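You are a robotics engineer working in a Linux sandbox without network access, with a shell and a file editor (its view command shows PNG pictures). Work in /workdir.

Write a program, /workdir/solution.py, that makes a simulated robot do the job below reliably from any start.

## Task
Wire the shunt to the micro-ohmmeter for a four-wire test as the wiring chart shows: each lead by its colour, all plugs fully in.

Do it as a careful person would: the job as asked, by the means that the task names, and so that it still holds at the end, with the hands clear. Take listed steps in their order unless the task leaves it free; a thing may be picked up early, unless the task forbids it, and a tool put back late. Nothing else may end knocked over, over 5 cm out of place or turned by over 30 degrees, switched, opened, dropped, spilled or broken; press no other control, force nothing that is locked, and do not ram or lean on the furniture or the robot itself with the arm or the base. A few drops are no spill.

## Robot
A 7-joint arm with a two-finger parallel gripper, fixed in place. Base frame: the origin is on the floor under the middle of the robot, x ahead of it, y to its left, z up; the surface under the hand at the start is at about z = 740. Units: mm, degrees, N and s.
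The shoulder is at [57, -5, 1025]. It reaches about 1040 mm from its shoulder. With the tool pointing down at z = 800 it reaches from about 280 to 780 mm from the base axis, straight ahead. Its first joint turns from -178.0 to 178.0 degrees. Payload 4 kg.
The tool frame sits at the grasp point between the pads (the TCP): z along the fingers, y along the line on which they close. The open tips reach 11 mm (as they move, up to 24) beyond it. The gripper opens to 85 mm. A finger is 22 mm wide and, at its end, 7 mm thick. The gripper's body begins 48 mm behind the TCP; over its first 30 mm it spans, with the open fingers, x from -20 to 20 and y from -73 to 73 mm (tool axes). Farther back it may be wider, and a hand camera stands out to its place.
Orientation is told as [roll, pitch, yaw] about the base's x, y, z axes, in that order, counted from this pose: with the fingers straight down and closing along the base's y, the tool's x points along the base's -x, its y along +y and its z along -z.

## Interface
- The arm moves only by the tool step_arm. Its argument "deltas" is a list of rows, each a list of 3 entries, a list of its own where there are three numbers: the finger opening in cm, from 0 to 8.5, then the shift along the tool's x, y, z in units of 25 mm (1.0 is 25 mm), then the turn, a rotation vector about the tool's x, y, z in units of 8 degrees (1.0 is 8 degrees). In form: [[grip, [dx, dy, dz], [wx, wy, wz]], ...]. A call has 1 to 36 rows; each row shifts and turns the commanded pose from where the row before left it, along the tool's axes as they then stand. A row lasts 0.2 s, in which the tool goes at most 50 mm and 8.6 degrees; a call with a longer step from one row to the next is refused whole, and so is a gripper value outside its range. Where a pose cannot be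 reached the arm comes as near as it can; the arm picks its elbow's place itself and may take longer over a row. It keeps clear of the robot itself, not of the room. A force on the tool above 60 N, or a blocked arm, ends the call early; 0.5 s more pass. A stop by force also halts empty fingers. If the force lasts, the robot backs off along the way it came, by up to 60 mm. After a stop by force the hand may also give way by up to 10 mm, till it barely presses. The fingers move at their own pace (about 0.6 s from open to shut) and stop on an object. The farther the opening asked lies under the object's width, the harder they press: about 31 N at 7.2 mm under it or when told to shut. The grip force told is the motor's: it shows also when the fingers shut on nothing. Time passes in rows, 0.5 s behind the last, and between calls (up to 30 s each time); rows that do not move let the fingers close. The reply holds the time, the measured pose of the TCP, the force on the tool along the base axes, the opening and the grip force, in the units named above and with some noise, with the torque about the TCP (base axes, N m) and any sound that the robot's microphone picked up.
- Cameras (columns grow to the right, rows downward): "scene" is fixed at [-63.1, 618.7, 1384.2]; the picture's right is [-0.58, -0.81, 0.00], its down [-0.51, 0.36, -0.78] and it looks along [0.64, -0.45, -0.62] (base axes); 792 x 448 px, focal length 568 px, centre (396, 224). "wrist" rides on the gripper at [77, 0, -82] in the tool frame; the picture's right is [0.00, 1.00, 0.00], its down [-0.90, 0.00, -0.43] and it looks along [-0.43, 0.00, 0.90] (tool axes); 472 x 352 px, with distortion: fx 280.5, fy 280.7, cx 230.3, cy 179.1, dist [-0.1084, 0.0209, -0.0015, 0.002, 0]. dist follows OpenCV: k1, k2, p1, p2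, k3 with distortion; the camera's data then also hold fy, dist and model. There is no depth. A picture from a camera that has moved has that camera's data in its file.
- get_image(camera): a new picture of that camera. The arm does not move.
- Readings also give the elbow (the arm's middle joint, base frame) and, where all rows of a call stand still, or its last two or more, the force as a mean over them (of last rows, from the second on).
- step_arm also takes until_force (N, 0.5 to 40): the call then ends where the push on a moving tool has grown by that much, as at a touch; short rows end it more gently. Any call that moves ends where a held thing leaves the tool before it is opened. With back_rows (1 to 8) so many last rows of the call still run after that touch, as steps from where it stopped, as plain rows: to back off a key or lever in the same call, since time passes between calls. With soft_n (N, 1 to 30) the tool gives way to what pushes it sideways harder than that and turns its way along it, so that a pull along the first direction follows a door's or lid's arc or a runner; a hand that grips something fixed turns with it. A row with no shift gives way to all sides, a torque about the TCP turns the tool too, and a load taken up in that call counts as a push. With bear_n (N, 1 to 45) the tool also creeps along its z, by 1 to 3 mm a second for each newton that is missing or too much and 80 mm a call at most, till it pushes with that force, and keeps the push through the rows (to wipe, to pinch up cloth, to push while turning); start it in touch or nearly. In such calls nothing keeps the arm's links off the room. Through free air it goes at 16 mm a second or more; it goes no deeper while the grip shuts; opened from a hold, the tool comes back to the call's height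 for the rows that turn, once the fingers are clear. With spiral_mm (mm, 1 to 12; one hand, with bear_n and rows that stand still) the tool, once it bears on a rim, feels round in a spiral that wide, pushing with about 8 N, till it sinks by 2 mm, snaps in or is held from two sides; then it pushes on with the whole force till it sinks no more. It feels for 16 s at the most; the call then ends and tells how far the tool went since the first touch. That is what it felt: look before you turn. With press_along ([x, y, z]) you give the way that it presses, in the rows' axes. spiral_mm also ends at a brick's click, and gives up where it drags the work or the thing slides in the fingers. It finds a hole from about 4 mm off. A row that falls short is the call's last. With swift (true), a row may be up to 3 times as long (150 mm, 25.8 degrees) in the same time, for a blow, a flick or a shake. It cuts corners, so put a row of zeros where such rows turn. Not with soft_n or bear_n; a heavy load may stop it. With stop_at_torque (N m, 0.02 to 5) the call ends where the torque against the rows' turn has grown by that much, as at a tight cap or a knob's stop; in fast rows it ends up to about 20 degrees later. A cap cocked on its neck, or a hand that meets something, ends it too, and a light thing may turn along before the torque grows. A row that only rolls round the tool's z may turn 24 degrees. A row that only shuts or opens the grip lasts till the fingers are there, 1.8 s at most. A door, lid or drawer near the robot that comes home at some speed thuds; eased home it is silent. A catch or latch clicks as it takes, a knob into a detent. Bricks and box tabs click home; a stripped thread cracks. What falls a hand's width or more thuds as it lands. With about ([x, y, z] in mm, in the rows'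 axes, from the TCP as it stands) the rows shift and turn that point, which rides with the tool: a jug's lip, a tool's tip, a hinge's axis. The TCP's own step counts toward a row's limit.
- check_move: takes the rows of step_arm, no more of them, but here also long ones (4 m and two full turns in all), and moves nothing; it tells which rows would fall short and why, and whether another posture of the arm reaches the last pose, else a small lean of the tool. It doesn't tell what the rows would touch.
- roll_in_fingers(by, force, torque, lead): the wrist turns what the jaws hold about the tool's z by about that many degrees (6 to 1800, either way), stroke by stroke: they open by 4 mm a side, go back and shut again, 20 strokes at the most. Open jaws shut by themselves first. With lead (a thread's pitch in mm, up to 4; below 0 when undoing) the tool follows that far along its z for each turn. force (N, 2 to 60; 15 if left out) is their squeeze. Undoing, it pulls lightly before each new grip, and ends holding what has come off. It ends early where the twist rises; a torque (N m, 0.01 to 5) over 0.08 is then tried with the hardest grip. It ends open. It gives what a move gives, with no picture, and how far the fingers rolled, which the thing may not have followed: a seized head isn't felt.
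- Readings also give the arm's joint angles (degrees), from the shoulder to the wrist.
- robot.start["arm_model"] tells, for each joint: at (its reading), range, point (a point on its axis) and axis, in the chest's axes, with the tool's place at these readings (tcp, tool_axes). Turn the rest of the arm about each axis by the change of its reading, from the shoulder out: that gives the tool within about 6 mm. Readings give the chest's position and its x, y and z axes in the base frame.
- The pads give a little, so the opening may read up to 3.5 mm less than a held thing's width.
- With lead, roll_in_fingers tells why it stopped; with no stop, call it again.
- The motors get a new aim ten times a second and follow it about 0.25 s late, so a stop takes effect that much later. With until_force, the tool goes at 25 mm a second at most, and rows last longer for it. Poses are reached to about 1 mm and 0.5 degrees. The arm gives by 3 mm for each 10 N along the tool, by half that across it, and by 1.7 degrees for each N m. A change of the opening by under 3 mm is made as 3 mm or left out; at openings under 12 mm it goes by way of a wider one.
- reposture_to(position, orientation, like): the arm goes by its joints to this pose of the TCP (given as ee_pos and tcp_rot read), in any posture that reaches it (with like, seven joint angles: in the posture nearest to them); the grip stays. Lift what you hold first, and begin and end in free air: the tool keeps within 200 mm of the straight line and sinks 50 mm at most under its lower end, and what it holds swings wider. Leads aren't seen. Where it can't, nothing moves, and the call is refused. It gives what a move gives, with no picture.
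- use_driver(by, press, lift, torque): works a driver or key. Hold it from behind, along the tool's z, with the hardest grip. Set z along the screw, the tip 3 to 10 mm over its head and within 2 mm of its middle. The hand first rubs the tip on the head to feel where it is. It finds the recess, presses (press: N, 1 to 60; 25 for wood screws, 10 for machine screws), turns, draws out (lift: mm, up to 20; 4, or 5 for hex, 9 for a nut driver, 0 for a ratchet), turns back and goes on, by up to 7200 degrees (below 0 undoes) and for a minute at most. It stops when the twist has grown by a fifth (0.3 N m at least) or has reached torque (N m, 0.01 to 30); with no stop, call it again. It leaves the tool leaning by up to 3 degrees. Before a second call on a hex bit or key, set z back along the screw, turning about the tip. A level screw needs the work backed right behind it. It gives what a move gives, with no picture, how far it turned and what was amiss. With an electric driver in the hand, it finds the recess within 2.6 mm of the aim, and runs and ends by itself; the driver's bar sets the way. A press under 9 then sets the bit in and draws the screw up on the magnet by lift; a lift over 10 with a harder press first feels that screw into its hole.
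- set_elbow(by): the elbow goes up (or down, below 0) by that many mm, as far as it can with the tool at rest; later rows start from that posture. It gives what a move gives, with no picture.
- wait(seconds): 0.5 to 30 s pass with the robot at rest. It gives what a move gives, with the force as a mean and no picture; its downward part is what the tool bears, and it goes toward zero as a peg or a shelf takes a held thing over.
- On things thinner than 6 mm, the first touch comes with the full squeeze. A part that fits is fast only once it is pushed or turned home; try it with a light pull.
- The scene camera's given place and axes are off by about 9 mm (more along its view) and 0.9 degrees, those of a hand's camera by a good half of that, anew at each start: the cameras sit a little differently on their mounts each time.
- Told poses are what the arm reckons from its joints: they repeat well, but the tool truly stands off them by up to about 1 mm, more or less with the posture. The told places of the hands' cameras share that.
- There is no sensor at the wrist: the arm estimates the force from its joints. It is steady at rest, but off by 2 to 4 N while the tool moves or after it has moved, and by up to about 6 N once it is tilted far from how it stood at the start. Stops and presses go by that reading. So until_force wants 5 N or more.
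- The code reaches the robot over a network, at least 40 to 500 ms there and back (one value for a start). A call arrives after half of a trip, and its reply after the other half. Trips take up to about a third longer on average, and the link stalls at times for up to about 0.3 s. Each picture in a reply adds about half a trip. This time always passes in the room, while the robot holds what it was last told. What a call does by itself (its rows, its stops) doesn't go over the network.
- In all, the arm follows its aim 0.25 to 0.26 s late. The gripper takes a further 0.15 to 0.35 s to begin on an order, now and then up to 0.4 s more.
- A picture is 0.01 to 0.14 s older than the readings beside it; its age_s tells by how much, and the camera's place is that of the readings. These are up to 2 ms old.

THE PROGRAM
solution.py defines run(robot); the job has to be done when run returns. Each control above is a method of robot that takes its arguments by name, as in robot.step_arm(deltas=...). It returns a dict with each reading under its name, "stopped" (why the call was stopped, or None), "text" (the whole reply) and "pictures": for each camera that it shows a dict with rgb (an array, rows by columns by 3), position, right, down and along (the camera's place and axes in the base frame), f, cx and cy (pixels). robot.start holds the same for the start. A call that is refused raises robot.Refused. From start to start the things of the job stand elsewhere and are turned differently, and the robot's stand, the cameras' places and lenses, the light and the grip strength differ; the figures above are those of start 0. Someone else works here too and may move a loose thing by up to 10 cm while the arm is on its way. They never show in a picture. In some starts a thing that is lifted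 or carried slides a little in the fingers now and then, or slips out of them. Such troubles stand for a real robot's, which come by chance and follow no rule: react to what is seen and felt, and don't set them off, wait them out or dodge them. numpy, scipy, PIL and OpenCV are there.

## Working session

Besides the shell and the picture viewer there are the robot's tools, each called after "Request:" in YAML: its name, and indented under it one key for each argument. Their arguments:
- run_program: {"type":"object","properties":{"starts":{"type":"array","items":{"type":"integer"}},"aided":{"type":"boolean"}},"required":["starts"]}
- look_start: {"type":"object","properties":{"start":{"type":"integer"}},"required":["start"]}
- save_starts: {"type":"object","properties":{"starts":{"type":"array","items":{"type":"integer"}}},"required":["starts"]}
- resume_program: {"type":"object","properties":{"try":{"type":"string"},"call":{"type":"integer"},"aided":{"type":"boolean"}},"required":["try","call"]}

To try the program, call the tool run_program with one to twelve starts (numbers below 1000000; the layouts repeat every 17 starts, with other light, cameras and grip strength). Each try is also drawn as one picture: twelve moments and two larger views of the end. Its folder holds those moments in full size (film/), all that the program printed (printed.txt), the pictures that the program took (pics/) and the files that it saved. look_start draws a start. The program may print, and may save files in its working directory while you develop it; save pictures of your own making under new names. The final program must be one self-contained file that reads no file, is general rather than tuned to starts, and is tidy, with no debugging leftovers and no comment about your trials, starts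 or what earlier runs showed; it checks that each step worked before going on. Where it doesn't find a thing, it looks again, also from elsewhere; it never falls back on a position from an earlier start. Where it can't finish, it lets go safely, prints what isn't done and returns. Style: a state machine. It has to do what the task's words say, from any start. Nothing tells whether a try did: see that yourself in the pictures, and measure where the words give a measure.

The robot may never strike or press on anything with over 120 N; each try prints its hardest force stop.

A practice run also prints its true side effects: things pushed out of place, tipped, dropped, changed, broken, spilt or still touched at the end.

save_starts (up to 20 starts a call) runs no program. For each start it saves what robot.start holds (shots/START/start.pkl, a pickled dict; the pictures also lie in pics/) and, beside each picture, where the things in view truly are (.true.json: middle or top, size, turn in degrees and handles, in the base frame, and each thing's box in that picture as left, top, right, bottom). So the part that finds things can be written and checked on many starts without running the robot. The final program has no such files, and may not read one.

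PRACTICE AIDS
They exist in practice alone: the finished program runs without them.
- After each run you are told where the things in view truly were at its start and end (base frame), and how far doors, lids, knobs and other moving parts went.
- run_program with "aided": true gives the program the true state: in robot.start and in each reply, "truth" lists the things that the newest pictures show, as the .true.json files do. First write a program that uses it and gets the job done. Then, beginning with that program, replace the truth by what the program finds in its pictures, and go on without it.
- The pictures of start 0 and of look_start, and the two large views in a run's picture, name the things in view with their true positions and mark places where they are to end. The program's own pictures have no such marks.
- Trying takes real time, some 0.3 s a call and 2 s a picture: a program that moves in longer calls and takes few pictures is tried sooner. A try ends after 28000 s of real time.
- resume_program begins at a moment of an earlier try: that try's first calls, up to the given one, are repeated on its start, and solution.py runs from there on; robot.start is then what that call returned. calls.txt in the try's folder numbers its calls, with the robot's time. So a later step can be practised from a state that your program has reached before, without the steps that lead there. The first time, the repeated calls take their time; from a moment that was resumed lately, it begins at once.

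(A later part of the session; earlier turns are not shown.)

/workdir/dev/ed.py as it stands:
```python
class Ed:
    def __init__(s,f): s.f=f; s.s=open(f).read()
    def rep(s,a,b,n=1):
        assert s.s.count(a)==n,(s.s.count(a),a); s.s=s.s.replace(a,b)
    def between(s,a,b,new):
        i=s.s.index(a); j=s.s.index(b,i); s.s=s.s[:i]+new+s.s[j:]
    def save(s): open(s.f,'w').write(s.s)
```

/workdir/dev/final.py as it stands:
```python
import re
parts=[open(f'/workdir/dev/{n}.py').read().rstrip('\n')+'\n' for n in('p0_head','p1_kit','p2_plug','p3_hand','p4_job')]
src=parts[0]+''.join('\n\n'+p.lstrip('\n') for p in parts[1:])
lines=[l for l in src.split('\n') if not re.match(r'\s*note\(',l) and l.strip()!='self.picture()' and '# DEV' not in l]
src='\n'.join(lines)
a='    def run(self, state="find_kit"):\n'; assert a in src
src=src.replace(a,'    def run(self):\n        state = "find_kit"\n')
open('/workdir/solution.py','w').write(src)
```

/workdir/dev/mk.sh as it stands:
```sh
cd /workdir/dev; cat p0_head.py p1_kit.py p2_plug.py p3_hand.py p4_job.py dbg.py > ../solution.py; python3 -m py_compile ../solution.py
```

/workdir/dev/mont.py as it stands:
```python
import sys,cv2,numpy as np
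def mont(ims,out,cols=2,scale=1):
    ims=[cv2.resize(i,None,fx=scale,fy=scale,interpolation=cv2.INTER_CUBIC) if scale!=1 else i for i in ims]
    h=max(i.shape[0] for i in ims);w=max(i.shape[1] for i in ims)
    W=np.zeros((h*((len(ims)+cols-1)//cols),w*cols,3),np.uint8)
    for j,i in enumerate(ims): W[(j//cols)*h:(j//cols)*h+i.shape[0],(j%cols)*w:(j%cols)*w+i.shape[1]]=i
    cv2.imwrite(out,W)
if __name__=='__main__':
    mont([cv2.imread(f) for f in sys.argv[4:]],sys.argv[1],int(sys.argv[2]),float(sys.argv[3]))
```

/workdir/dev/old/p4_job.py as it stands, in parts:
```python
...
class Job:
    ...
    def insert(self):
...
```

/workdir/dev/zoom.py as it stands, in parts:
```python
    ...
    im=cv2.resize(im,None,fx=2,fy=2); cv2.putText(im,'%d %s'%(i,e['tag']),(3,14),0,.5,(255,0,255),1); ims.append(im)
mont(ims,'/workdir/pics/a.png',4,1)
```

```bash
cd /workdir; sed -n '/^# -* the job/,/^    # ---- planning/p' solution.py
```

```text
# ---------------------------------------------------------------- the job

# The wiring chart, in an order in which few cords hang over a socket that is still to be filled.
CHART = [("black", "I-"), ("black", "C2"), ("yellow", "U+"), ("yellow", "P1"),
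         ("blue", "P2"), ("red", "C1"), ("blue", "U-"), ("red", "I+")]

CAMERA_IN_TOOL, CAMERA_LOOKS = np.array([77.0, 0.0, -82.0]), unit([-0.43, 0.0, 0.9])
LEAN = 45.0              # the hand's tilt on taking a plug; it tilts as far the other way to push it in
OPEN = 24.0              # the fingers' opening round a plug
SHOULDER = 31.0          # the height over the socket at which the fingertips bear on a plug that is home
TRAVEL_Z = TABLE_Z + 210  # clear of all leads
MOST_SETBACKS = 8        # for one socket

# Where the camera looks for loose plugs, on the board. The first view shows the whole kit.
OVERVIEWS = [(0, -85, 0), (-60, 40, 0), (-220, -50, 0), (220, -50, 0), (100, 40, 0)]

# Where the pin feels for the hole, as (toward the camera's side, across).
PECKS = [(0, 0), (2, 0), (-2, 0), (1, 1.5), (1, -1.5), (4, 0), (-1, 1.5), (-1, -1.5), (-4, 0), (6, 0), (0, 0)]


def camera_pose(target, distance, heading, tilt):
    """The hand's pose in which its camera looks at target from that distance."""
    axes = hand_axes(heading, tilt)
    return target - axes @ (distance * CAMERA_LOOKS + CAMERA_IN_TOOL), axes


def at_travel_height(pose):
    """The empty hand over this pose, clear of all leads and leaning no farther than the wrist can up there."""
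    if pose[0][2] >= TRAVEL_Z:
        return pose
    tilt = math.degrees(math.asin(pose[1][:, 2] @ heading_of(pose)))
    return pose[0] + (TRAVEL_Z - pose[0][2]) * UP, hand_axes(heading_of(pose), np.clip(tilt, -26, 26))


class Job:
    """A state machine: each state is a method that does one step, checks it and names the next state.

    At first:       find_kit, survey
    For each plug:  choose, check_kit, find_plug, measure_plug, plan, take, carry, aim, enter, push, release
    Where needed:   plan_shift and lay_down, for a plug that lies badly
                    wipe, for a cord over the socket
                    return_to_plug, press_home and pull_out, for a plug that hasn't snapped in
    At the end:     inspect, feel, finish

    A step that fails counts as a setback for its socket and leads to the state recover.
    """

    def __init__(self, robot):
        self.robot, self.arm = robot, Arm(robot)
        self.hand = hand_points(OPEN)
        self.mount_error = np.zeros(6)
        self.kit = self.board_colour = self.tops = None
        self.kit_was_moved = False
        self.seated = {}
        self.setbacks, self.shifts = collections.Counter(), collections.Counter()
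        self.colour = self.socket = None
        self.overview, self.views, self.lying, self.doubted = None, [], [], []
        self.plug, self.flat = None, True
        self.way = self.heading = self.place = self.held = None
        self.standing = False  # a plug stands in the socket but isn't home yet
        self.blocked = set()   # sockets that kept a plug out
        self.checked = set()   # sockets whose plug was seen or felt at the end

    def run(self):
        state = "find_kit"
        while state:
            try:
                state = getattr(self, state)()
            except (Trouble, ValueError, cv2.error) as trouble:
                print("%s: %s" % (state, trouble))
                self.setbacks[self.socket] += 1
                state = "recover" if state != "finish" and self.setbacks[self.socket] < 2 * MOST_SETBACKS else None
        missing = ["%s lead to %s" % pair for pair in CHART if pair[1] not in self.seated]
        print("Not done: " + ", ".join(missing) if missing else "All eight plugs are in.")

    # ---- looking

    def picture(self):
        view = View(self.robot.get_image(camera="wrist")["pictures"]["wrist"]).correct(self.mount_error)
        hide_fingers(view, self.arm.pose, self.arm.opening)
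        if self.kit:
            points = self.kit.bare_board()
            points = points[view.shows(points) & (view.sample(points, view.open) > 0.5)]
            if len(points) > 100 and view.axes[2, 2] < -0.75:
                self.board_colour = np.percentile(view.sample(points), 60, axis=0)
            if self.board_colour is not None:
                scale = view.focal[0] / max(view.position[2] - self.kit.z, 120)
                view.colours = colour_maps(view.rgb, self.board_colour, scale)
        return view

    def route(self, pose):
        """The empty hand's way to a pose, over everything on the board."""
        return [at_travel_height(self.arm.pose), at_travel_height(pose), pose]

    def look_from(self, poses):
        """A picture from the first of these poses that the arm can get to, or None."""
        arm = self.arm
        arm.grip = 85
        for pose in poses:
            if arm.can_follow(self.route(pose)):
                arm.go(*self.route(pose))
                if arm.position[2] > TRAVEL_Z + 40:
                    arm.straighten(arm.pose)
                return self.picture()
        return None

    def look_down(self, target, distance):
        """A picture of target from as straight above as the arm can get."""
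        headings = [self.kit.back, target] if self.kit else [target]
        poses = [camera_pose(target, distance, heading, tilt)
                 for tilt in (25.5, 12, 40, 0, -12) for heading in headings]
        view = self.look_from(poses)
        if view is None:
            self.go_home()
            view = self.look_from(poses)
        if view is None:
            raise Trouble("the camera can't get over its target")
        return view

    def go_home(self):
        """Lift the hand high over the table, facing away from the robot, with the elbow up."""
        arm = self.arm
        ahead = level(bearing(arm.position))
        home = 450 * ahead + (TRAVEL_Z + 130) * UP
        if not arm.follow([at_travel_height(arm.pose), (home, hand_axes(heading_of(arm.pose), 0))]):
            raise Trouble("the hand can't get clear")
        arm.straighten((home, hand_axes(ahead, 10)))

    def move_kit(self, kit):
        self.kit, self.kit_was_moved = kit, True
        self.seated = {name: kit.plug_in(plug.colour, name) for name, plug in self.seated.items()}

    def withdraw(self):
        """Open the hand and take it back and up, feeling for a lead that has caught on it."""
        arm = self.arm
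        arm.set_grip(max(arm.grip, OPEN))
        self.held = None
        arm.follow([arm.shifted(-45 * arm.axes[:, 2])], mm=5, until_force=12)
        for aside in (-heading_of(arm.pose), arm.axes[:, 1], -arm.axes[:, 1], heading_of(arm.pose)):
            if arm.position[2] > TRAVEL_Z - 5 or arm.follow([at_travel_height(arm.pose)], mm=10, until_force=12):
                return
            arm.follow([arm.shifted(-15 * UP), arm.shifted(60 * aside - 15 * UP)], mm=5, until_force=12)
        raise Trouble("the hand is caught")

    # ---- finding the kit

    def find_kit(self):
        """The fixed camera tells roughly where to look; failing that, the hand's camera sweeps the table."""
        self.go_home()
        self.kit = None
        scene = View(self.robot.get_image(camera="scene")["pictures"]["scene"])
        seen = [find_instrument(scene, model, self.arm.position, 750) for model in (SHUNT, METER)]
        sweep = [500 * level(angle) + TABLE_Z * UP for angle in np.radians([0, 40, -40, 80, -80])]
        for target in [thing.beside() for thing in seen if thing] + sweep:
            for _ in range(2):
                try:
                    view = self.look_down(target, 380)
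                except Trouble:
                    break
                things = [find_instrument(view, model, target, 450) for model in (METER, SHUNT)]
                if all(things) and abs(wrapped(things[0].yaw - things[1].yaw)) < 0.6:
                    self.kit = Kit(*things)
                    return "survey"
                if not any(things):
                    break
                target = (things[1] or things[0]).beside()
        raise Trouble("the meter and the shunt aren't in view")

    def survey(self):
        """Measure the sockets, and how the hand's camera sits on its mount, from several sides."""
        kit, sightings, misfits = self.kit, [], []
        right, back, things = kit.right, kit.back, kit.things
        meter, shunt = (thing.origin for thing in things)
        between = (meter + shunt) / 2
        shots = [(meter, 170, back, 25), (meter + 30 * right, 190, right, -10), (between, 220, right - back / 2, -15),
                 (shunt, 200, right + back, 10), (shunt, 190, back, 40), (shunt - 20 * right, 200, -right, -10),
                 (between, 220, -right - back / 2, -15)]
        for shot in shots:
            if not self.arm.can_follow([camera_pose(*shot)]):
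                continue
            self.arm.go(camera_pose(*shot))
            view = self.picture()
            for index, thing in enumerate(things):
                for name in thing.model["sockets"]:
                    hole = find_hole(view, thing.socket(name), 12)
                    if hole is not None:
                        sightings.append((view, index, name, view.project(hole)))
            self.mount_error, things, misfits = calibrate(sightings, things)
        sightings = [sighting for sighting, misfit in zip(sightings, misfits) if misfit < 1.5]
        if min(sum(sighting[1] == index for sighting in sightings) for index in (0, 1)) < 6:
            raise Trouble("too few sockets were seen")
        self.mount_error, things, misfits = calibrate(sightings, things)
        self.kit = Kit(*things)
        view = self.look_down(self.kit.at(OVERVIEWS[0]), 380)
        if min(likeness(view, thing) for thing in things) < 0.1:
            raise Trouble("the instruments aren't where they were measured")
        self.tops = self.kit.tops(view)
        return "choose"

    # ---- finding a plug

    def choose(self):
        """The next connection. One that keeps failing waits till the others are made."""
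        todo = [pair for pair in CHART if pair[1] not in self.seated and self.setbacks[pair[1]] < MOST_SETBACKS]
        if not todo:
            return "inspect"
        self.colour, self.socket = min(todo, key=lambda pair: self.setbacks[pair[1]] >= MOST_SETBACKS / 2)
        return "check_kit"

    def check_kit(self):
        """See whether the board still stands where it did."""
        self.overview = self.look_down(self.kit.at(OVERVIEWS[0]), 380)
        kit = self.kit.located(self.overview, self.tops)
        if kit is None and not self.seated:
            self.tops = None
            raise Trouble("the kit is no longer where it stood")
        if kit and max(np.linalg.norm(kit.socket(name) - self.kit.socket(name)) for _, name in CHART) > 4:
            self.move_kit(kit)
        return "find_plug"

    def loose_plugs(self, view, colour, height):
        """The plugs of a colour that lie about that high, those on the board first."""
        kit = self.kit
        plugs = [p for p in find_plugs(view, colour, kit.at([0, -40, height]), 450) if p.score > 0.55
                 and kit.distance(np.linspace(p.middle, view.position, 60), self.seated.values()).min() > 2
                 and not any(d.colour == colour and np.linalg.norm(d.middle - p.middle) < 12 for d in self.doubted)]
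        return sorted(plugs, key=lambda p: not kit.is_over_board(p.middle))

    def find_plug(self):
        """Look over the board for the loose plugs and pick one of the wanted colour."""
        kit = self.kit
        for spot in OVERVIEWS:
            if spot != OVERVIEWS[0]:
                self.overview = self.look_down(kit.at(spot), 380)
            view, self.lying = self.overview, []
            for colour in view.colours:
                plugs = self.loose_plugs(view, colour, RADIUS)
                for height in (35, 60) if colour == self.colour else ():
                    plugs = plugs or self.loose_plugs(view, colour, height)
                self.lying += plugs[:2 - sum(p.colour == colour for p in self.seated.values())]
            mine = [p for p in self.lying if p.colour == self.colour]
            mine.sort(key=lambda p: (not kit.is_over_board(p.middle),
                                     0.01 * kit.local(p.middle)[1] - min(self.room([grasp_pose(p, LEAN)], p), 3)))
            if mine:
                self.plug = mine[self.setbacks[self.socket] // 2 % len(mine)]
                return "measure_plug"
        self.doubted = []
        raise Trouble("no loose %s plug in view" % self.colour)

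    def measure_plug(self):
        """Get the plug's pose from two close pictures."""
        rough = self.plug
        aside = np.cross(UP, unit(rough.axis))
        self.views = [self.look_down(rough.middle - 25 * self.kit.back + side * 60 * aside, 260) for side in (-1, 1)]
        plug = self.settle(place_along_ray(self.overview, self.views, rough, self.kit.z))
        if plug.score < 0.5:
            self.doubted.append(rough)
            raise Trouble("no %s plug is where one seemed to be" % self.colour)
        self.lying = [plug if p is rough else p for p in self.lying]
        self.plug = plug
        return "plan"

    def settle(self, plug):
        """Fit the plug to the close pictures; one that is nearly level on what is under it lies flat."""
        plug = fit_free_plug(self.views, plug)
        rest = self.kit.floor(plug.middle) + RADIUS
        self.flat = -4 < plug.middle[2] - rest < 1.8 and abs(plug.axis[2]) < 0.1
        return fit_flat_plug(self.views, plug, rest) if self.flat else plug

    # ---- planning
```

```bash
cd /workdir; sed -n '/^    # ---- moving a plug/,$p' solution.py
```

```text
    # ---- moving a plug

    def holds_plug(self):
        return self.arm.grip == 0 and 2 * RADIUS - 3.5 < self.arm.opening < 2 * RADIUS + 2

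    def take(self):
        """Look at the plug once more from just above, feel down to what it lies on and close the fingers."""
        arm = self.arm
        arm.grip = OPEN
        arm.go(*self.route(raised(grasp_pose(self.plug, *self.way), 35)))
        self.views.append(self.picture())
        if self.plug.agreement(self.views[-1]) < 0.3:
            raise Trouble("the plug is no longer where it lay")
        plug = self.settle(self.plug)
        grasp = grasp_pose(plug, *self.way)
        if not arm.follow([raised(grasp, 8)], mm=5, until_force=10):
            raise Trouble("something is in the hand's way")
        touched = not arm.follow([raised(grasp, -6 if self.flat else 0)], mm=1.5, until_force=6)
        if touched:
            arm.nudge(0.9 * UP)
        arm.set_grip(0)
        held = plug.seen_from(*arm.pose)
        self.held = Plug(plug.colour, held.middle * [1, 0, 1], held.axis * [1, 0, 1])
        if not self.holds_plug():
            raise Trouble("the fingers didn't close on the plug alone")
        if self.heading is None:
            return "lay_down"
        self.place = arm.pose
        return "carry"

    def lay_down(self):
        """Put the held plug down at its place on the board."""
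        arm = self.arm
        low = max(arm.position[2], self.place[0][2])
        for lift in (18, 45, 80):
            path = [raised(pose, low + lift - pose[0][2]) for pose in (arm.pose, self.place)]
            if self.room(in_steps(path, 15, 10), self.plug) > 2:
                break
        arm.go(*path, mm=12, degrees=6)
        arm.follow([raised(self.place, 8)], mm=5, until_force=10)
        if arm.touch_down(14):
            arm.nudge(0.9 * UP)
        self.withdraw()
        self.doubted = []
        return "choose"

    def carry(self):
        self.arm.go(*self.carry_path(self.arm.pose, self.held, self.heading), mm=20, degrees=6)
        return "aim"

    def aim(self):
        """See how the plug sits in the fingers now, and where the hole is."""
        arm, socket = self.arm, self.kit.socket(self.socket)
        view = self.picture()
        if not self.holds_plug():
            raise Trouble("the plug has slipped out")
        plug = fit_held_plug(view, self.held.moved(*arm.pose))
        covered = any(view.sample(level_grid(socket, 6, 1), values).mean() > 0.15
                      for colour, values in view.colours.items() if colour != self.colour)
        if plug.score < 0.3:
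            raise Trouble("the plug has turned in the fingers")
        self.held = plug.seen_from(*arm.pose)
        hole = find_hole(view, socket, 6) if self.kit_was_moved and not covered else None
        if hole is not None:
            self.move_kit(self.kit.moved(hole - socket))
        if not arm.follow([self.over_socket(self.held, self.heading, 5)], mm=5, until_force=10):
            raise Trouble("something is in the way over " + self.socket)
        return "wipe" if covered or self.socket in self.blocked else "enter"

    # ---- pushing it in

    def tip_height(self):
        return (self.held.moved(*self.arm.pose).at(0) - self.kit.socket(self.socket))[2]

    def wipe(self):
        """A cord that lies over the socket would be pinched under the plug: push it off with the pin."""
        position, axes = self.over_socket(self.held, self.heading, 1.5)
        for shift in (0, 12, -12, 0):
            self.arm.follow([(position + shift * self.kit.back, axes)], mm=2, until_force=8)
        return "enter"

    def enter(self):
        """Lower the pin into the hole; where it lands on the rim, lift it and try a little to one side.

        The arm gives way along the leaning fingers, which would twist the plug on the rim; a jog makes up for that.
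        """
        arm = self.arm
        position, axes = self.over_socket(self.held, self.heading, 0)
        arm.snapped, rim = False, 0.0
        for ahead, across in PECKS:
            mouth = position + ahead * self.heading + across * axes[:, 1]
            arm.go((mouth + (rim + 4) * UP, axes))
            jog = mouth - 0.8 * self.heading
            arm.follow([(mouth - UP, axes), (jog - 4 * UP, axes), (jog - 15 * UP, axes)], mm=1.5, until_force=7)
            if self.tip_height() < rim - 3:
                return "push"
            rim = max(rim, self.tip_height())
            arm.nudge((rim + 4 - self.tip_height()) * UP)
        raise Trouble("the pin didn't find the hole of " + self.socket)

    def push(self):
        """Push the plug in by its barrel till it snaps."""
        arm = self.arm
        arm.press(force=30, depth=self.tip_height() + PIN + 4)
        if arm.snapped:
            return "release"
        if not (self.holds_plug() and arm.is_held_sideways()):
            raise Trouble("the pin isn't in " + self.socket)
        self.standing, self.held = True, None
        arm.set_grip(OPEN)
        for pose in self.over_shoulder([self.heading]):
            if arm.can_follow([arm.shifted(12 * UP), pose, raised(pose, -20)]):
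                arm.go(arm.shifted(12 * UP), pose, mm=10, degrees=6)
                return "press_home"
        self.withdraw()
        return "return_to_plug"

    def over_shoulder(self, headings):
        """Poses with the fingertips round the boot of a plug that stands in the socket, the upright ones first."""
        boot = self.kit.socket(self.socket) + 44 * UP
        turns = [hand_axes(heading, tilt) for tilt in (0, -8, -16) for heading in headings]
        return [(boot - FINGER_REACH * axes[:, 2], axes) for axes in turns]

    def return_to_plug(self):
        """Bring the open fingers down round a plug that stands in its socket."""
        arm, right, back = self.arm, self.kit.right, self.kit.back
        arm.grip = 40
        for pose in self.over_shoulder([right, -right, right - back, -right - back, back]):
            if arm.can_follow(self.route(pose)) and self.room([pose], self.seated.get(self.socket, self.plug)) > 2:
                arm.go(at_travel_height(arm.pose), at_travel_height(pose))
                if arm.follow([pose], mm=5, until_force=10):
                    return "press_home"
                break
        raise Trouble("the hand can't get to the plug in " + self.socket)

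    def press_home(self):
        """The barrel may slide in the fingers before it is home, so bear on its shoulder from straight above."""
        arm = self.arm
        self.seated.pop(self.socket, None)
        arm.set_grip(9)
        self.standing = arm.touch_down(24)
        if not self.standing:
            raise Trouble("no plug stands in " + self.socket)
        arm.set_grip(0)
        arm.snapped = False
        arm.press(force=47, depth=PIN)
        return "release" if self.fingertip_height() < SHOULDER + 1.8 else "pull_out"

    def fingertip_height(self):
        return (self.arm.position + FINGER_REACH * self.arm.axes[:, 2] - self.kit.socket(self.socket))[2]

    def pull_out(self):
        """Something keeps the plug from going home: take it out, to begin again."""
        arm, kit = self.arm, self.kit
        self.setbacks[self.socket] += 1
        self.blocked.add(self.socket)
        arm.set_grip(OPEN)
        flat = Plug(self.colour, kit.origin, kit.right)
        held = flat.seen_from(*grasp_pose(flat, LEAN))
        for heading in (heading_of(arm.pose), unit(kit.right - kit.back), unit(-kit.right - kit.back)):
            grasp = self.over_socket(held, heading, self.fingertip_height() - SHOULDER - PIN)
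            path = [arm.shifted(10 * UP), raised(grasp, 15)]
            if self.room([grasp], self.plug) > 3 and arm.can_follow(path + [grasp]):
                break
        else:
            raise Trouble("the hand can't take the plug out of " + self.socket)
        arm.go(*path, mm=10, degrees=6)
        arm.follow([grasp], mm=3, until_force=10)
        arm.set_grip(0)
        if not (self.holds_plug() and arm.follow([arm.shifted(55 * UP)], mm=3, until_force=35)):
            raise Trouble("the plug doesn't come out of " + self.socket)
        self.standing, self.held, self.heading = False, held, heading
        return "aim" if self.setbacks[self.socket] % 2 else "lay_down"

    def release(self):
        self.seated[self.socket] = self.kit.plug_in(self.colour, self.socket)
        self.standing, self.doubted = False, []
        self.withdraw()
        return "choose"

    # ---- ending

    def recover(self):
        """Put down what the hand holds and take the connection up again."""
        setbacks = self.setbacks[self.socket]
        if self.held and self.holds_plug() and setbacks <= MOST_SETBACKS + 2:
            return "lay_down"
        self.withdraw()
        self.go_home()
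        if self.standing and setbacks < MOST_SETBACKS:
            return "return_to_plug"
        self.standing = False
        if self.tops:
            return "choose"
        return "find_kit" if setbacks < 3 else "finish"

    def inspect(self):
        """Look at all plugs once more. One that doesn't show in its socket is felt for."""
        right, back = self.kit.right, self.kit.back
        shots = [(310, back, 60), (270, right + 0.3 * back, -10), (270, 0.3 * back - right, -10),
                 (310, back + right, 60), (310, back - right, 60)]
        for thing in self.kit.things:
            for shot in shots:
                unseen = [name for name in thing.model["sockets"] if name in self.seated and name not in self.checked]
                view = self.look_from([camera_pose(thing.origin, *shot)]) if unseen else None
                if view:
                    self.checked |= {name for name in unseen
                                     if barrel_share(view, self.seated[name], self.board_colour) > 0.6}
        return "feel"

    def feel(self):
        for socket, plug in self.seated.items():
            if socket not in self.checked:
                self.checked.add(socket)
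                self.colour, self.socket = plug.colour, socket
                return "return_to_plug"
        return "finish"

    def finish(self):
        self.go_home()
        return None


def run(robot):
    Job(robot).run()
```

```bash
cd /workdir/dev; python3 - <<'E'
from ed import Ed
e=Ed('p4_job.py')
e.rep("LEAN = 45.0              #","LEAN = 45.0               #")
e.rep("OPEN = 24.0              #","OPEN = 24.0               #")
e.rep("SHOULDER = 31.0          #","SHOULDER = 31.0           #")
e.rep("MOST_SETBACKS = 8        #","MOST_SETBACKS = 8         #")
e.rep("    # ---- looking\n","    # ---- looking and getting about\n")
e.save()
E
python3 final.py; cd ..; python3 -m py_compile solution.py; cp solution.py dev/old/solution_final_v1.py; md5sum solution.py
```

```text
d26fc0f6239e6dd42bd42bb648527abf  solution.py
```

Request:
run_program:
  starts: [110,111,112,113,114,115,116,117,118,119,120,121]

```text
start 110: the program ran to its end; ended at 621 s after 371 calls; force stops 0; side effects: none; picture: runs/025_start110/film.png
truly, at the start (base frame, mm): red test lead middle [588.0, 154.0, 750.0]; red banana plug middle [460.0, 258.0, 754.0], turned 44.0 degrees; red banana plug middle [489.0, 286.0, 754.0], turned -136.0 degrees; black test lead middle [347.0, 520.0, 750.0]; black banana plug middle [446.0, 388.0, 754.0], turned -136.0 degrees; black banana plug middle [475.0, 415.0, 754.0], turned 44.0 degrees; yellow test lead middle [289.0, 464.0, 750.0]; yellow banana plug middle [389.0, 332.0, 754.0], turned -141.0 degrees; yellow banana plug middle [417.0, 360.0, 754.0], turned -137.0 degrees; blue test lead middle [646.0, 209.0, 750.0]; blue banana plug middle [518.0, 313.0, 754.0], turned -136.0 degrees; blue banana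 plug middle [547.0, 341.0, 754.0], turned -137.0 degrees
truly, at the end (base frame, mm): red test lead middle [485.0, 433.0, 818.0]; red banana plug middle [602.0, 390.0, 791.0], turned -11.0 degrees; red banana plug middle [420.0, 574.0, 815.0], turned 23.0 degrees; black test lead middle [571.0, 421.0, 818.0]; black banana plug middle [452.0, 541.0, 814.0], turned -86.0 degrees; black banana plug middle [726.0, 260.0, 791.0], turned -92.0 degrees; yellow test lead middle [513.0, 440.0, 814.0]; yellow banana plug middle [484.0, 508.0, 815.0], turned -80.0 degrees; yellow banana plug middle [640.0, 350.0, 791.0], turned -80.0 degrees; blue test lead middle [620.0, 339.0, 815.0]; blue banana plug middle [688.0, 299.0, 791.0], turned 0.0 degrees; blue banana plug middle [516.0, 475.0, 815.0], turned 18.0 degrees; shunt kit board middle [514.0, 382.0, 744.0], turned -46.0 degrees; mounted shunt middle [678.0, 339.0, 770.0], turned -46.0 degrees
All eight plugs are in.

start 111: the program ran to its end; ended at 579 s after 345 calls; force stops 0; side effects: none; picture: runs/025_start111/film.png
truly, at the start (base frame, mm): red test lead middle [584.0, 95.0, 750.0]; red banana plug middle [455.0, 198.0, 754.0], turned 45.0 degrees; red banana plug middle [484.0, 226.0, 754.0], turned -136.0 degrees; black test lead middle [339.0, 458.0, 750.0]; black banana plug middle [440.0, 327.0, 754.0], turned -136.0 degrees; black banana plug middle [468.0, 355.0, 754.0], turned 45.0 degrees; yellow test lead middle [282.0, 402.0, 750.0]; yellow banana plug middle [383.0, 271.0, 754.0], turned -141.0 degrees; yellow banana plug middle [411.0, 299.0, 754.0], turned -136.0 degrees; blue test lead middle [642.0, 151.0, 750.0]; blue banana plug middle [512.0, 254.0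, 754.0], turned -136.0 degrees; blue banana plug middle [541.0, 282.0, 754.0], turned -136.0 degrees; shunt kit board middle [508.0, 322.0, 744.0], turned -45.0 degrees
truly, at the end (base frame, mm): red test lead middle [482.0, 374.0, 819.0]; red banana plug middle [595.0, 331.0, 791.0], turned -2.0 degrees; red banana plug middle [412.0, 513.0, 815.0], turned 28.0 degrees; black test lead middle [565.0, 363.0, 818.0]; black banana plug middle [444.0, 480.0, 815.0], turned -96.0 degrees; black banana plug middle [721.0, 202.0, 791.0], turned -88.0 degrees; yellow test lead middle [510.0, 382.0, 816.0]; yellow banana plug middle [476.0, 448.0, 814.0], turned -85.0 degrees; yellow banana plug middle [634.0, 291.0, 790.0], turned -81.0 degrees; blue test lead middle [616.0, 279.0, 815.0]; blue banana plug middle [683.0, 241.0, 791.0], turned 2.0 degrees; blue banana plug middle [509.0, 415.0, 815.0], turned 23.0 degrees; shunt kit board middle [508.0, 322.0, 744.0], turned -45.0 degrees; mounted shunt middle [673.0, 280.0, 770.0], turned -45.0 degrees
All eight plugs are in.

start 112: the program ran to its end; ended at 603 s after 350 calls; force stops 0; side effects: none; picture: runs/025_start112/film.png
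truly, at the start (base frame, mm): red test lead middle [529.0, 90.0, 750.0]; red banana plug middle [400.0, 193.0, 754.0], turned 45.0 degrees; red banana plug middle [429.0, 221.0, 754.0], turned -136.0 degrees; black test lead middle [285.0, 454.0, 750.0]; black banana plug middle [385.0, 322.0, 754.0], turned -136.0 degrees; black banana plug middle [414.0, 350.0, 754.0], turned 45.0 degrees; yellow test lead middle [228.0, 398.0, 750.0]; yellow banana plug middle [328.0, 267.0, 754.0], turned -141.0 degrees; yellow banana plug middle [357.0, 294.0, 754.0], turned -136.0 degrees; blue test lead middle [587.0, 146.0, 750.0]; blue banana plug middle [457.0, 249.0, 754.0], turned -136.0 degrees; blue banana plug middle [486.0, 277.0, 754.0], turned -136.0 degrees
truly, at the end (base frame, mm): red test lead middle [424.0, 368.0, 818.0]; red banana plug middle [541.0, 326.0, 791.0], turned -1.0 degrees; red banana plug middle [358.0, 509.0, 815.0], turned 36.0 degrees; black test lead middle [509.0, 357.0, 819.0]; black banana plug middle [389.0, 476.0, 815.0], turned -89.0 degrees; black banana plug middle [667.0, 197.0, 791.0], turned -82.0 degrees; yellow test lead middle [452.0, 376.0, 815.0]; yellow banana plug middle [422.0, 443.0, 815.0], turned -84.0 degrees; yellow banana plug middle [579.0, 286.0, 791.0], turned -79.0 degrees; blue test lead middle [563.0, 273.0, 815.0]; blue banana plug middle [628.0, 236.0, 791.0], turned 4.0 degrees; blue banana plug middle [454.0, 410.0, 814.0], turned 12.0 degrees; shunt kit board middle [454.0, 317.0, 744.0], turned -46.0 degrees; mounted shunt middle [618.0, 275.0, 770.0], turned -46.0 degrees; micro-ohmmeter middle [422.0, 475.0, 775.0], turned -46.0 degrees
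All eight plugs are in.

start 113: the program ran to its end; ended at 687 s after 359 calls; force stops 0; side effects: none; picture: runs/025_start113/film.png
truly, at the start (base frame, mm): red test lead middle [608.0, 82.0, 750.0]; red banana plug middle [475.0, 180.0, 754.0], turned 47.0 degrees; red banana plug middle [502.0, 209.0, 754.0], turned -134.0 degrees; black test lead middle [349.0, 436.0, 750.0]; black banana plug middle [455.0, 309.0, 754.0], turned -133.0 degrees; black banana plug middle [482.0, 338.0, 754.0], turned 47.0 degrees; yellow test lead middle [294.0, 378.0, 750.0]; yellow banana plug middle [400.0, 251.0, 754.0], turned -138.0 degrees; yellow banana plug middle [427.0, 280.0, 754.0], turned -134.0 degrees; blue test lead middle [663.0, 140.0, 750.0]; blue banana plug middle [530.0, 238.0, 754.0], turned -134.0 degrees; blue banana plug middle [557.0, 267.0, 754.0], turned -134.0 degrees; micro-ohmmeter middle [485.0, 463.0, 775.0], turned -43.0 degrees; shunt kit board middle [523.0, 306.0, 744.0], turned -43.0 degrees
truly, at the end (base frame, mm): red test lead middle [496.0, 359.0, 819.0]; red banana plug middle [610.0, 319.0, 791.0], turned -1.0 degrees; red banana plug middle [419.0, 494.0, 815.0], turned 29.0 degrees; black test lead middle [578.0, 350.0, 819.0]; black banana plug middle [452.0, 462.0, 815.0], turned -89.0 degrees; black banana plug middle [741.0, 195.0, 791.0], turned -79.0 degrees; yellow test lead middle [523.0, 366.0, 817.0]; yellow banana plug middle [486.0, 431.0, 815.0], turned -82.0 degrees; yellow banana plug middle [650.0, 281.0, 791.0], turned -78.0 degrees; blue test lead middle [634.0, 267.0, 815.0]; blue banana plug middle [701.0, 233.0, 791.0], turned 5.0 degrees; blue banana plug middle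 [520.0, 399.0, 815.0], turned 23.0 degrees; shunt kit board middle [523.0, 307.0, 744.0], turned -43.0 degrees; micro-ohmmeter middle [485.0, 463.0, 775.0], turned -43.0 degrees; mounted shunt middle [689.0, 272.0, 770.0], turned -43.0 degrees
All eight plugs are in.

start 114: the program ran to its end; ended at 610 s after 361 calls; force stops 0; side effects: none; picture: runs/025_start114/film.png
truly, at the start (base frame, mm): red test lead middle [557.0, 127.0, 750.0]; red banana plug middle [428.0, 231.0, 754.0], turned 44.0 degrees; red banana plug middle [457.0, 259.0, 754.0], turned -136.0 degrees; black test lead middle [314.0, 493.0, 750.0]; black banana plug middle [414.0, 361.0, 754.0], turned -136.0 degrees; black banana plug middle [443.0, 389.0, 754.0], turned 45.0 degrees; yellow test lead middle [257.0, 437.0, 750.0]; yellow banana plug middle [357.0, 305.0, 754.0], turned -141.0 degrees; yellow banana plug middle [385.0, 333.0, 754.0], turned -137.0 degrees; blue test lead middle [614.0, 183.0, 750.0]; blue banana plug middle [486.0, 287.0, 754.0], turned -136.0 degrees; blue banana plug middle [515.0, 315.0, 754.0], turned -136.0 degrees; shunt kit board middle [482.0, 355.0, 744.0], turned -46.0 degrees; mounted shunt middle [646.0, 312.0, 770.0], turned -46.0 degrees; micro-ohmmeter middle [452.0, 513.0, 775.0], turned -46.0 degrees; wiring chart middle [697.0, 520.0, 873.0], turned -45.0 degrees
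truly, at the end (base frame, mm): red test lead middle [455.0, 408.0, 817.0]; red banana plug middle [569.0, 363.0, 791.0], turned -2.0 degrees; red banana plug middle [387.0, 547.0, 815.0], turned 24.0 degrees; black test lead middle [538.0, 395.0, 818.0]; black banana plug middle [419.0, 514.0, 814.0], turned -85.0 degrees; black banana plug middle [695.0, 234.0, 791.0], turned -79.0 degrees; yellow test lead middle [483.0, 415.0, 816.0]; yellow banana plug middle [451.0, 481.0, 815.0], turned -83.0 degrees; yellow banana plug middle [608.0, 324.0, 791.0], turned -81.0 degrees; blue test lead middle [594.0, 308.0, 814.0]; blue banana plug middle [656.0, 273.0, 791.0], turned 5.0 degrees; blue banana plug middle [483.0, 448.0, 815.0], turned 7.0 degrees; shunt kit board middle [482.0, 355.0, 744.0], turned -46.0 degrees; mounted shunt middle [646.0, 312.0, 770.0], turned -46.0 degrees; micro-ohmmeter middle [452.0, 513.0, 775.0], turned -46.0 degrees
All eight plugs are in.

start 115: the program ran to its end; ended at 654 s after 346 calls; force stops 0; side effects: none; picture: runs/025_start115/film.png
truly, at the start (base frame, mm): red test lead middle [494.0, 40.0, 750.0]; red banana plug middle [364.0, 142.0, 754.0], turned 45.0 degrees; red banana plug middle [393.0, 171.0, 754.0], turned -136.0 degrees; black test lead middle [248.0, 403.0, 750.0]; black banana plug middle [349.0, 272.0, 754.0], turned -136.0 degrees; black banana plug middle [377.0, 300.0, 754.0], turned 45.0 degrees; yellow test lead middle [191.0, 347.0, 750.0]; yellow banana plug middle [292.0, 216.0, 754.0], turned -140.0 degrees; yellow banana plug middle [320.0, 244.0, 754.0], turned -136.0 degrees; blue test lead middle [551.0, 96.0, 750.0]; blue banana plug middle [421.0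, 199.0, 754.0], turned -136.0 degrees; blue banana plug middle [450.0, 227.0, 754.0], turned -136.0 degrees; micro-ohmmeter middle [385.0, 425.0, 775.0], turned -45.0 degrees; shunt kit board middle [417.0, 267.0, 744.0], turned -45.0 degrees
truly, at the end (base frame, mm): red test lead middle [391.0, 318.0, 819.0]; red banana plug middle [504.0, 275.0, 791.0], turned -6.0 degrees; red banana plug middle [320.0, 458.0, 815.0], turned 46.0 degrees; black test lead middle [472.0, 307.0, 817.0]; black banana plug middle [352.0, 425.0, 815.0], turned -96.0 degrees; black banana plug middle [630.0, 147.0, 791.0], turned -90.0 degrees; yellow test lead middle [394.0, 340.0, 815.0]; yellow banana plug middle [385.0, 392.0, 815.0], turned -90.0 degrees; yellow banana plug middle [543.0, 236.0, 791.0], turned -80.0 degrees; blue test lead middle [532.0, 221.0, 813.0]; blue banana plug middle [592.0, 186.0, 791.0], turned 8.0 degrees; blue banana plug middle [417.0, 360.0, 815.0], turned 15.0 degrees; mounted shunt middle [581.0, 225.0, 770.0], turned -45.0 degrees; shunt kit board middle [417.0, 267.0, 744.0], turned -45.0 degrees; micro-ohmmeter middle [385.0, 425.0, 775.0], turned -45.0 degrees
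All eight plugs are in.

start 116: the program ran to its end; ended at 643 s after 343 calls; force stops 0; side effects: none; picture: runs/025_start116/film.png
truly, at the start (base frame, mm): red test lead middle [583.0, 162.0, 750.0]; red banana plug middle [453.0, 264.0, 754.0], turned 45.0 degrees; red banana plug middle [481.0, 292.0, 754.0], turned -136.0 degrees; black test lead middle [335.0, 524.0, 750.0]; black banana plug middle [437.0, 393.0, 754.0], turned -135.0 degrees; black banana plug middle [465.0, 422.0, 754.0], turned 45.0 degrees; yellow test lead middle [278.0, 467.0, 750.0]; yellow banana plug middle [380.0, 337.0, 754.0], turned -140.0 degrees; yellow banana plug middle [408.0, 365.0, 754.0], turned -136.0 degrees; blue test lead middle [639.0, 218.0, 750.0]; blue banana plug middle [509.0, 320.0, 754.0], turned -135.0 degrees; blue banana plug middle [538.0, 349.0, 754.0], turned -136.0 degrees
truly, at the end (base frame, mm): red test lead middle [480.0, 441.0, 819.0]; red banana plug middle [592.0, 398.0, 791.0], turned -1.0 degrees; red banana plug middle [407.0, 579.0, 815.0], turned 40.0 degrees; black test lead middle [559.0, 426.0, 818.0]; black banana plug middle [440.0, 547.0, 815.0], turned -87.0 degrees; black banana plug middle [719.0, 271.0, 791.0], turned -88.0 degrees; yellow test lead middle [481.0, 462.0, 814.0]; yellow banana plug middle [472.0, 514.0, 815.0], turned -87.0 degrees; yellow banana plug middle [631.0, 359.0, 791.0], turned -79.0 degrees; blue test lead middle [620.0, 344.0, 814.0]; blue banana plug middle [680.0, 309.0, 791.0], turned 13.0 degrees; blue banana plug middle [505.0, 482.0, 815.0], turned 21.0 degrees; shunt kit board middle [505.0, 389.0, 744.0], turned -45.0 degrees; mounted shunt middle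 [670.0, 348.0, 770.0], turned -45.0 degrees
All eight plugs are in.

start 117: the program ran to its end; ended at 858 s after 447 calls; force stops 0; side effects: none; picture: runs/025_start117/film.png
truly, at the start (base frame, mm): red test lead middle [551.0, -7.0, 750.0]; red banana plug middle [422.0, 97.0, 754.0], turned 44.0 degrees; red banana plug middle [451.0, 125.0, 754.0], turned -136.0 degrees; black test lead middle [309.0, 359.0, 750.0]; black banana plug middle [408.0, 227.0, 754.0], turned -136.0 degrees; black banana plug middle [437.0, 255.0, 754.0], turned 44.0 degrees; yellow test lead middle [251.0, 303.0, 750.0]; yellow banana plug middle [351.0, 171.0, 754.0], turned -141.0 degrees; yellow banana plug middle [380.0, 199.0, 754.0], turned -137.0 degrees; blue test lead middle [609.0, 49.0, 750.0]; blue banana plug middle [480.0, 153.0, 754.0], turned -136.0 degrees; blue banana plug middle [509.0, 181.0, 754.0], turned -137.0 degrees; micro-ohmmeter middle [446.0, 379.0, 775.0], turned -46.0 degrees; shunt kit board middle [477.0, 221.0, 744.0], turned -46.0 degrees; wiring chart middle [697.0, 379.0, 873.0], turned -45.0 degrees; mounted shunt middle [641.0, 178.0, 770.0], turned -46.0 degrees
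truly, at the end (base frame, mm): red test lead middle [446.0, 267.0, 813.0]; red banana plug middle [564.0, 229.0, 791.0], turned -10.0 degrees; red banana plug middle [382.0, 413.0, 815.0], turned -60.0 degrees; black test lead middle [533.0, 261.0, 819.0]; black banana plug middle [414.0, 380.0, 815.0], turned -78.0 degrees; black banana plug middle [689.0, 99.0, 791.0], turned -77.0 degrees; yellow test lead middle [476.0, 281.0, 816.0]; yellow banana plug middle [446.0, 347.0, 815.0], turned -79.0 degrees; yellow banana plug middle [602.0, 189.0, 791.0], turned -78.0 degrees; blue test lead middle [509.0, 231.0, 801.0]; blue banana plug middle [651.0, 139.0, 791.0], turned 26.0 degrees; blue banana plug middle [478.0, 314.0, 815.0], turned 81.0 degrees; shunt kit board middle [477.0, 221.0, 744.0], turned -46.0 degrees; mounted shunt middle [641.0, 178.0, 770.0], turned -46.0 degrees; micro-ohmmeter middle [446.0, 379.0, 775.0], turned -46.0 degrees
All eight plugs are in.

start 118: the program ran to its end; ended at 138 s after 113 calls; force stops 0; side effects: none; picture: runs/025_start118/film.png
truly, at the start (base frame, mm): red test lead middle [606.0, 18.0, 750.0]; red banana plug middle [473.0, 117.0, 754.0], turned 47.0 degrees; red banana plug middle [501.0, 146.0, 754.0], turned -134.0 degrees; black test lead middle [349.0, 374.0, 750.0]; black banana plug middle [454.0, 246.0, 754.0], turned -134.0 degrees; black banana plug middle [482.0, 275.0, 754.0], turned 47.0 degrees; yellow test lead middle [294.0, 316.0, 750.0]; yellow banana plug middle [399.0, 188.0, 754.0], turned -139.0 degrees; yellow banana plug middle [426.0, 217.0, 754.0], turned -134.0 degrees; blue test lead middle [661.0, 76.0, 750.0]; blue banana plug middle [529.0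, 175.0, 754.0], turned -134.0 degrees; blue banana plug middle [556.0, 204.0, 754.0], turned -134.0 degrees; micro-ohmmeter middle [485.0, 400.0, 775.0], turned -44.0 degrees; shunt kit board middle [522.0, 243.0, 744.0], turned -44.0 degrees
truly, at the end (base frame, mm): red test lead middle [606.0, 18.0, 750.0]; red banana plug middle [473.0, 117.0, 754.0], turned 47.0 degrees; red banana plug middle [501.0, 146.0, 754.0], turned -134.0 degrees; black test lead middle [349.0, 374.0, 750.0]; black banana plug middle [454.0, 246.0, 754.0], turned -134.0 degrees; black banana plug middle [482.0, 275.0, 754.0], turned 47.0 degrees; yellow test lead middle [294.0, 316.0, 750.0]; yellow banana plug middle [399.0, 188.0, 754.0], turned -139.0 degrees; yellow banana plug middle [426.0, 217.0, 754.0], turned -134.0 degrees; blue test lead middle [661.0, 76.0, 750.0]; blue banana plug middle [529.0, 175.0, 754.0], turned -134.0 degrees; blue banana plug middle [556.0, 204.0, 754.0], turned -134.0 degrees
survey: too few sockets were seen
find_kit: the meter and the shunt aren't in view
find_kit: the meter and the shunt aren't in view
Not done: black lead to I-, black lead to C2, yellow lead to U+, yellow lead to P1, blue lead to P2, red lead to C1, blue lead to U-, red lead to I+

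start 119: the program ran to its end; ended at 628 s after 347 calls; force stops 0; side effects: none; picture: runs/025_start119/film.png
truly, at the start (base frame, mm): red test lead middle [605.0, 95.0, 750.0]; red banana plug middle [475.0, 197.0, 754.0], turned 45.0 degrees; red banana plug middle [503.0, 225.0, 754.0], turned -135.0 degrees; black test lead middle [356.0, 457.0, 750.0]; black banana plug middle [458.0, 326.0, 754.0], turned -135.0 degrees; black banana plug middle [487.0, 355.0, 754.0], turned 45.0 degrees; yellow test lead middle [300.0, 400.0, 750.0]; yellow banana plug middle [402.0, 270.0, 754.0], turned -135.0 degrees; yellow banana plug middle [430.0, 298.0, 754.0], turned -135.0 degrees; blue test lead middle [662.0, 152.0, 750.0]; blue banana plug middle [531.0, 254.0, 754.0], turned -135.0 degrees; blue banana plug middle [560.0, 282.0, 754.0], turned -135.0 degrees; shunt kit board middle [527.0, 322.0, 744.0], turned -45.0 degrees; mounted shunt middle [691.0, 282.0, 770.0], turned -45.0 degrees
truly, at the end (base frame, mm): red test lead middle [498.0, 374.0, 819.0]; red banana plug middle [614.0, 331.0, 791.0], turned -7.0 degrees; red banana plug middle [429.0, 512.0, 815.0], turned 46.0 degrees; black test lead middle [582.0, 363.0, 818.0]; black banana plug middle [461.0, 480.0, 815.0], turned -93.0 degrees; black banana plug middle [741.0, 204.0, 791.0], turned -86.0 degrees; yellow test lead middle [526.0, 382.0, 816.0]; yellow banana plug middle [494.0, 447.0, 814.0], turned -87.0 degrees; yellow banana plug middle [653.0, 292.0, 791.0], turned -79.0 degrees; blue test lead middle [642.0, 277.0, 813.0]; blue banana plug middle [702.0, 243.0, 791.0], turned 14.0 degrees; blue banana plug middle [526.0, 415.0, 815.0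], turned 21.0 degrees; shunt kit board middle [527.0, 322.0, 744.0], turned -45.0 degrees; mounted shunt middle [692.0, 281.0, 770.0], turned -45.0 degrees
All eight plugs are in.

start 120: the program ran to its end; ended at 653 s after 336 calls; force stops 0; side effects: none; picture: runs/025_start120/film.png
truly, at the start (base frame, mm): red test lead middle [463.0, 74.0, 750.0]; red banana plug middle [334.0, 177.0, 754.0], turned 45.0 degrees; red banana plug middle [363.0, 206.0, 754.0], turned -136.0 degrees; black test lead middle [219.0, 438.0, 750.0]; black banana plug middle [319.0, 307.0, 754.0], turned -136.0 degrees; black banana plug middle [348.0, 335.0, 754.0], turned 45.0 degrees; yellow test lead middle [162.0, 382.0, 750.0]; yellow banana plug middle [262.0, 251.0, 754.0], turned -141.0 degrees; yellow banana plug middle [291.0, 279.0, 754.0], turned -136.0 degrees; blue test lead middle [521.0, 130.0, 750.0]; blue banana plug middle [391.0, 233.0, 754.0], turned -136.0 degrees; blue banana plug middle [420.0, 261.0, 754.0], turned -136.0 degrees; mounted shunt middle [552.0, 260.0, 770.0], turned -46.0 degrees; shunt kit board middle [387.0, 302.0, 744.0], turned -46.0 degrees
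truly, at the end (base frame, mm): red test lead middle [361.0, 357.0, 820.0]; red banana plug middle [474.0, 310.0, 791.0], turned -7.0 degrees; red banana plug middle [291.0, 493.0, 814.0], turned 40.0 degrees; black test lead middle [443.0, 343.0, 818.0]; black banana plug middle [323.0, 460.0, 815.0], turned -94.0 degrees; black banana plug middle [600.0, 182.0, 791.0], turned -84.0 degrees; yellow test lead middle [389.0, 360.0, 817.0]; yellow banana plug middle [355.0, 427.0, 814.0], turned -85.0 degrees; yellow banana plug middle [513.0, 271.0, 791.0], turned -87.0 degrees; blue test lead middle [502.0, 256.0, 814.0]; blue banana plug middle [562.0, 221.0, 791.0], turned 8.0 degrees; blue banana plug middle [388.0, 395.0, 814.0], turned 18.0 degrees; mounted shunt middle [552.0, 260.0, 770.0], turned -46.0 degrees; shunt kit board middle [387.0, 302.0, 744.0], turned -46.0 degrees; micro-ohmmeter middle [356.0, 460.0, 775.0], turned -46.0 degrees; wiring chart middle [591.0, 485.0, 873.0], turned -45.0 degrees
All eight plugs are in.

start 121: the program ran to its end; ended at 638 s after 330 calls; force stops 0; side effects: none; picture: runs/025_start121/film.png
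truly, at the start (base frame, mm): red test lead middle [485.0, 123.0, 750.0]; red banana plug middle [354.0, 224.0, 754.0], turned 45.0 degrees; red banana plug middle [383.0, 253.0, 754.0], turned -135.0 degrees; black test lead middle [236.0, 484.0, 750.0]; black banana plug middle [338.0, 354.0, 754.0], turned -135.0 degrees; black banana plug middle [366.0, 382.0, 754.0], turned 46.0 degrees; yellow test lead middle [180.0, 428.0, 750.0]; yellow banana plug middle [281.0, 297.0, 754.0], turned -140.0 degrees; yellow banana plug middle [310.0, 326.0, 754.0], turned -136.0 degrees; blue test lead middle [541.0, 179.0, 750.0]; blue banana plug middle [411.0, 281.0, 754.0], turned -135.0 degrees; blue banana plug middle [439.0, 309.0, 754.0], turned -136.0 degrees; mounted shunt middle [571.0, 309.0, 770.0], turned -45.0 degrees; shunt kit board middle [406.0, 349.0, 744.0], turned -45.0 degrees; micro-ohmmeter middle [373.0, 507.0, 775.0], turned -45.0 degrees; wiring chart middle [626.0, 520.0, 873.0], turned -45.0 degrees
truly, at the end (base frame, mm): red test lead middle [382.0, 401.0, 818.0]; red banana plug middle [493.0, 358.0, 791.0], turned -5.0 degrees; red banana plug middle [308.0, 539.0, 815.0], turned 36.0 degrees; black test lead middle [461.0, 389.0, 818.0]; black banana plug middle [341.0, 507.0, 815.0], turned -88.0 degrees; black banana plug middle [621.0, 231.0, 791.0], turned -86.0 degrees; yellow test lead middle [382.0, 423.0, 815.0]; yellow banana plug middle [373.0, 475.0, 815.0], turned -91.0 degrees; yellow banana plug middle [532.0, 320.0, 791.0], turned -80.0 degrees; blue test lead middle [522.0, 304.0, 813.0]; blue banana plug middle [582.0, 270.0, 791.0], turned 16.0 degrees; blue banana plug middle [406.0, 442.0, 815.0], turned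 20.0 degrees; shunt kit board middle [406.0, 349.0, 744.0], turned -45.0 degrees; mounted shunt middle [571.0, 309.0, 770.0], turned -45.0 degrees
All eight plugs are in.
```

```bash
cd /workdir; ls runs/025_start118/pics | tr '\n' ' '; cat runs/025_start118/calls.txt | awk '{printf "%s:%s ",$1,$4}'; echo; cat runs/025_start118/pics/$(ls runs/025_start118/pics | grep json | sed -n 4p); python3 - <<'E'
import sys; sys.path.insert(0,'/workdir/dev')
import cv2,glob,numpy as np
from mont import mont
ims=[]
for f in sorted(glob.glob('/workdir/runs/025_start118/pics/*.png'))[:16]:
    im=cv2.imread(f)
    if im.shape[1]>500: im=cv2.resize(im,(472,267))
    cv2.putText(im,f.split('/')[-1],(5,15),0,.5,(255,0,255),1); ims.append(im)
mont(ims,'/workdir/pics/a.png',4,1)
E
```

```text
000_scene.json 000_scene.png 000_wrist.json 000_wrist.png 004_scene.json 004_scene.png 007_wrist.json 007_wrist.png 011_wrist.json 011_wrist.png 014_wrist.json 014_wrist.png 018_wrist.json 018_wrist.png 021_wrist.json 021_wrist.png 025_wrist.json 025_wrist.png 028_wrist.json 028_wrist.png 032_wrist.json 032_wrist.png 041_scene.json 041_scene.png 044_wrist.json 044_wrist.png 047_wrist.json 047_wrist.png 051_wrist.json 051_wrist.png 054_wrist.json 054_wrist.png 059_wrist.json 059_wrist.png 064_wrist.json 064_wrist.png 082_scene.json 082_scene.png 087_wrist.json 087_wrist.png 090_wrist.json 090_wrist.png 093_wrist.json 093_wrist.png 097_wrist.json 097_wrist.png 101_wrist.json 101_wrist.png 104_wrist.json 104_wrist.png 110_wrist.json 110_wrist.png 115_wrist.json 115_wrist.png 1:step_arm 2:reposture_to 3:get_image 4:check_move 5:step_arm 6:get_image 7:check_move 8:step_arm 9:get_image 10:check_move 11:step_arm 12:get_image 13:check_move 14:step_arm 15:get_image 16:check_move 17:step_arm 18:get_image 19:check_move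 20:step_arm 21:get_image 22:check_move 23:step_arm 24:get_image 25:check_move 26:step_arm 27:get_image 28:step_arm 29:step_arm 30:step_arm 31:step_arm 32:reposture_to 33:step_arm 34:get_image 35:check_move 36:step_arm 37:get_image 38:check_move 39:step_arm 40:get_image 41:check_move 42:step_arm 43:get_image 44:check_move 45:step_arm 46:get_image 47:check_move 48:step_arm 49:reposture_to 50:get_image 51:check_move 52:step_arm 53:reposture_to 54:get_image 55:check_move 56:check_move 57:check_move 58:check_move 59:check_move 60:step_arm 61:check_move 62:check_move 63:check_move 64:check_move 65:check_move 66:step_arm 67:step_arm 68:step_arm 69:step_arm 70:get_image 71:check_move 72:step_arm 73:reposture_to 74:get_image 75:check_move 76:step_arm 77:get_image 78:check_move 79:step_arm 80:get_image 81:check_move 82:step_arm 83:get_image 84:check_move 85:step_arm 86:get_image 87:check_move 88:step_arm 89:get_image 90:check_move 91:step_arm 92:step_arm 93:reposture_to 94:get_image 95:check_move 96:step_arm 97:reposture_to 98:get_image 99:check_move 100:check_move 101:check_move 102:check_move 103:check_move 104:step_arm 105:check_move 106:check_move 107:check_move 108:check_move 109:check_move 110:step_arm 111:step_arm 112:step_arm 113:step_arm 
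{"position": [549.0, 257.4, 1157.7], "right": [0.4274, -0.9041, -0.0047], "down": [-0.9041, -0.4274, -0.002], "along": [-0.0002, 0.0051, -1.0], "f": 280.5, "cx": 230.3, "cy": 179.1, "fy": 280.7, "dist": [-0.1084, 0.0209, -0.0015, 0.002, 0], "model": "radial", "age_s": 0.131}
```

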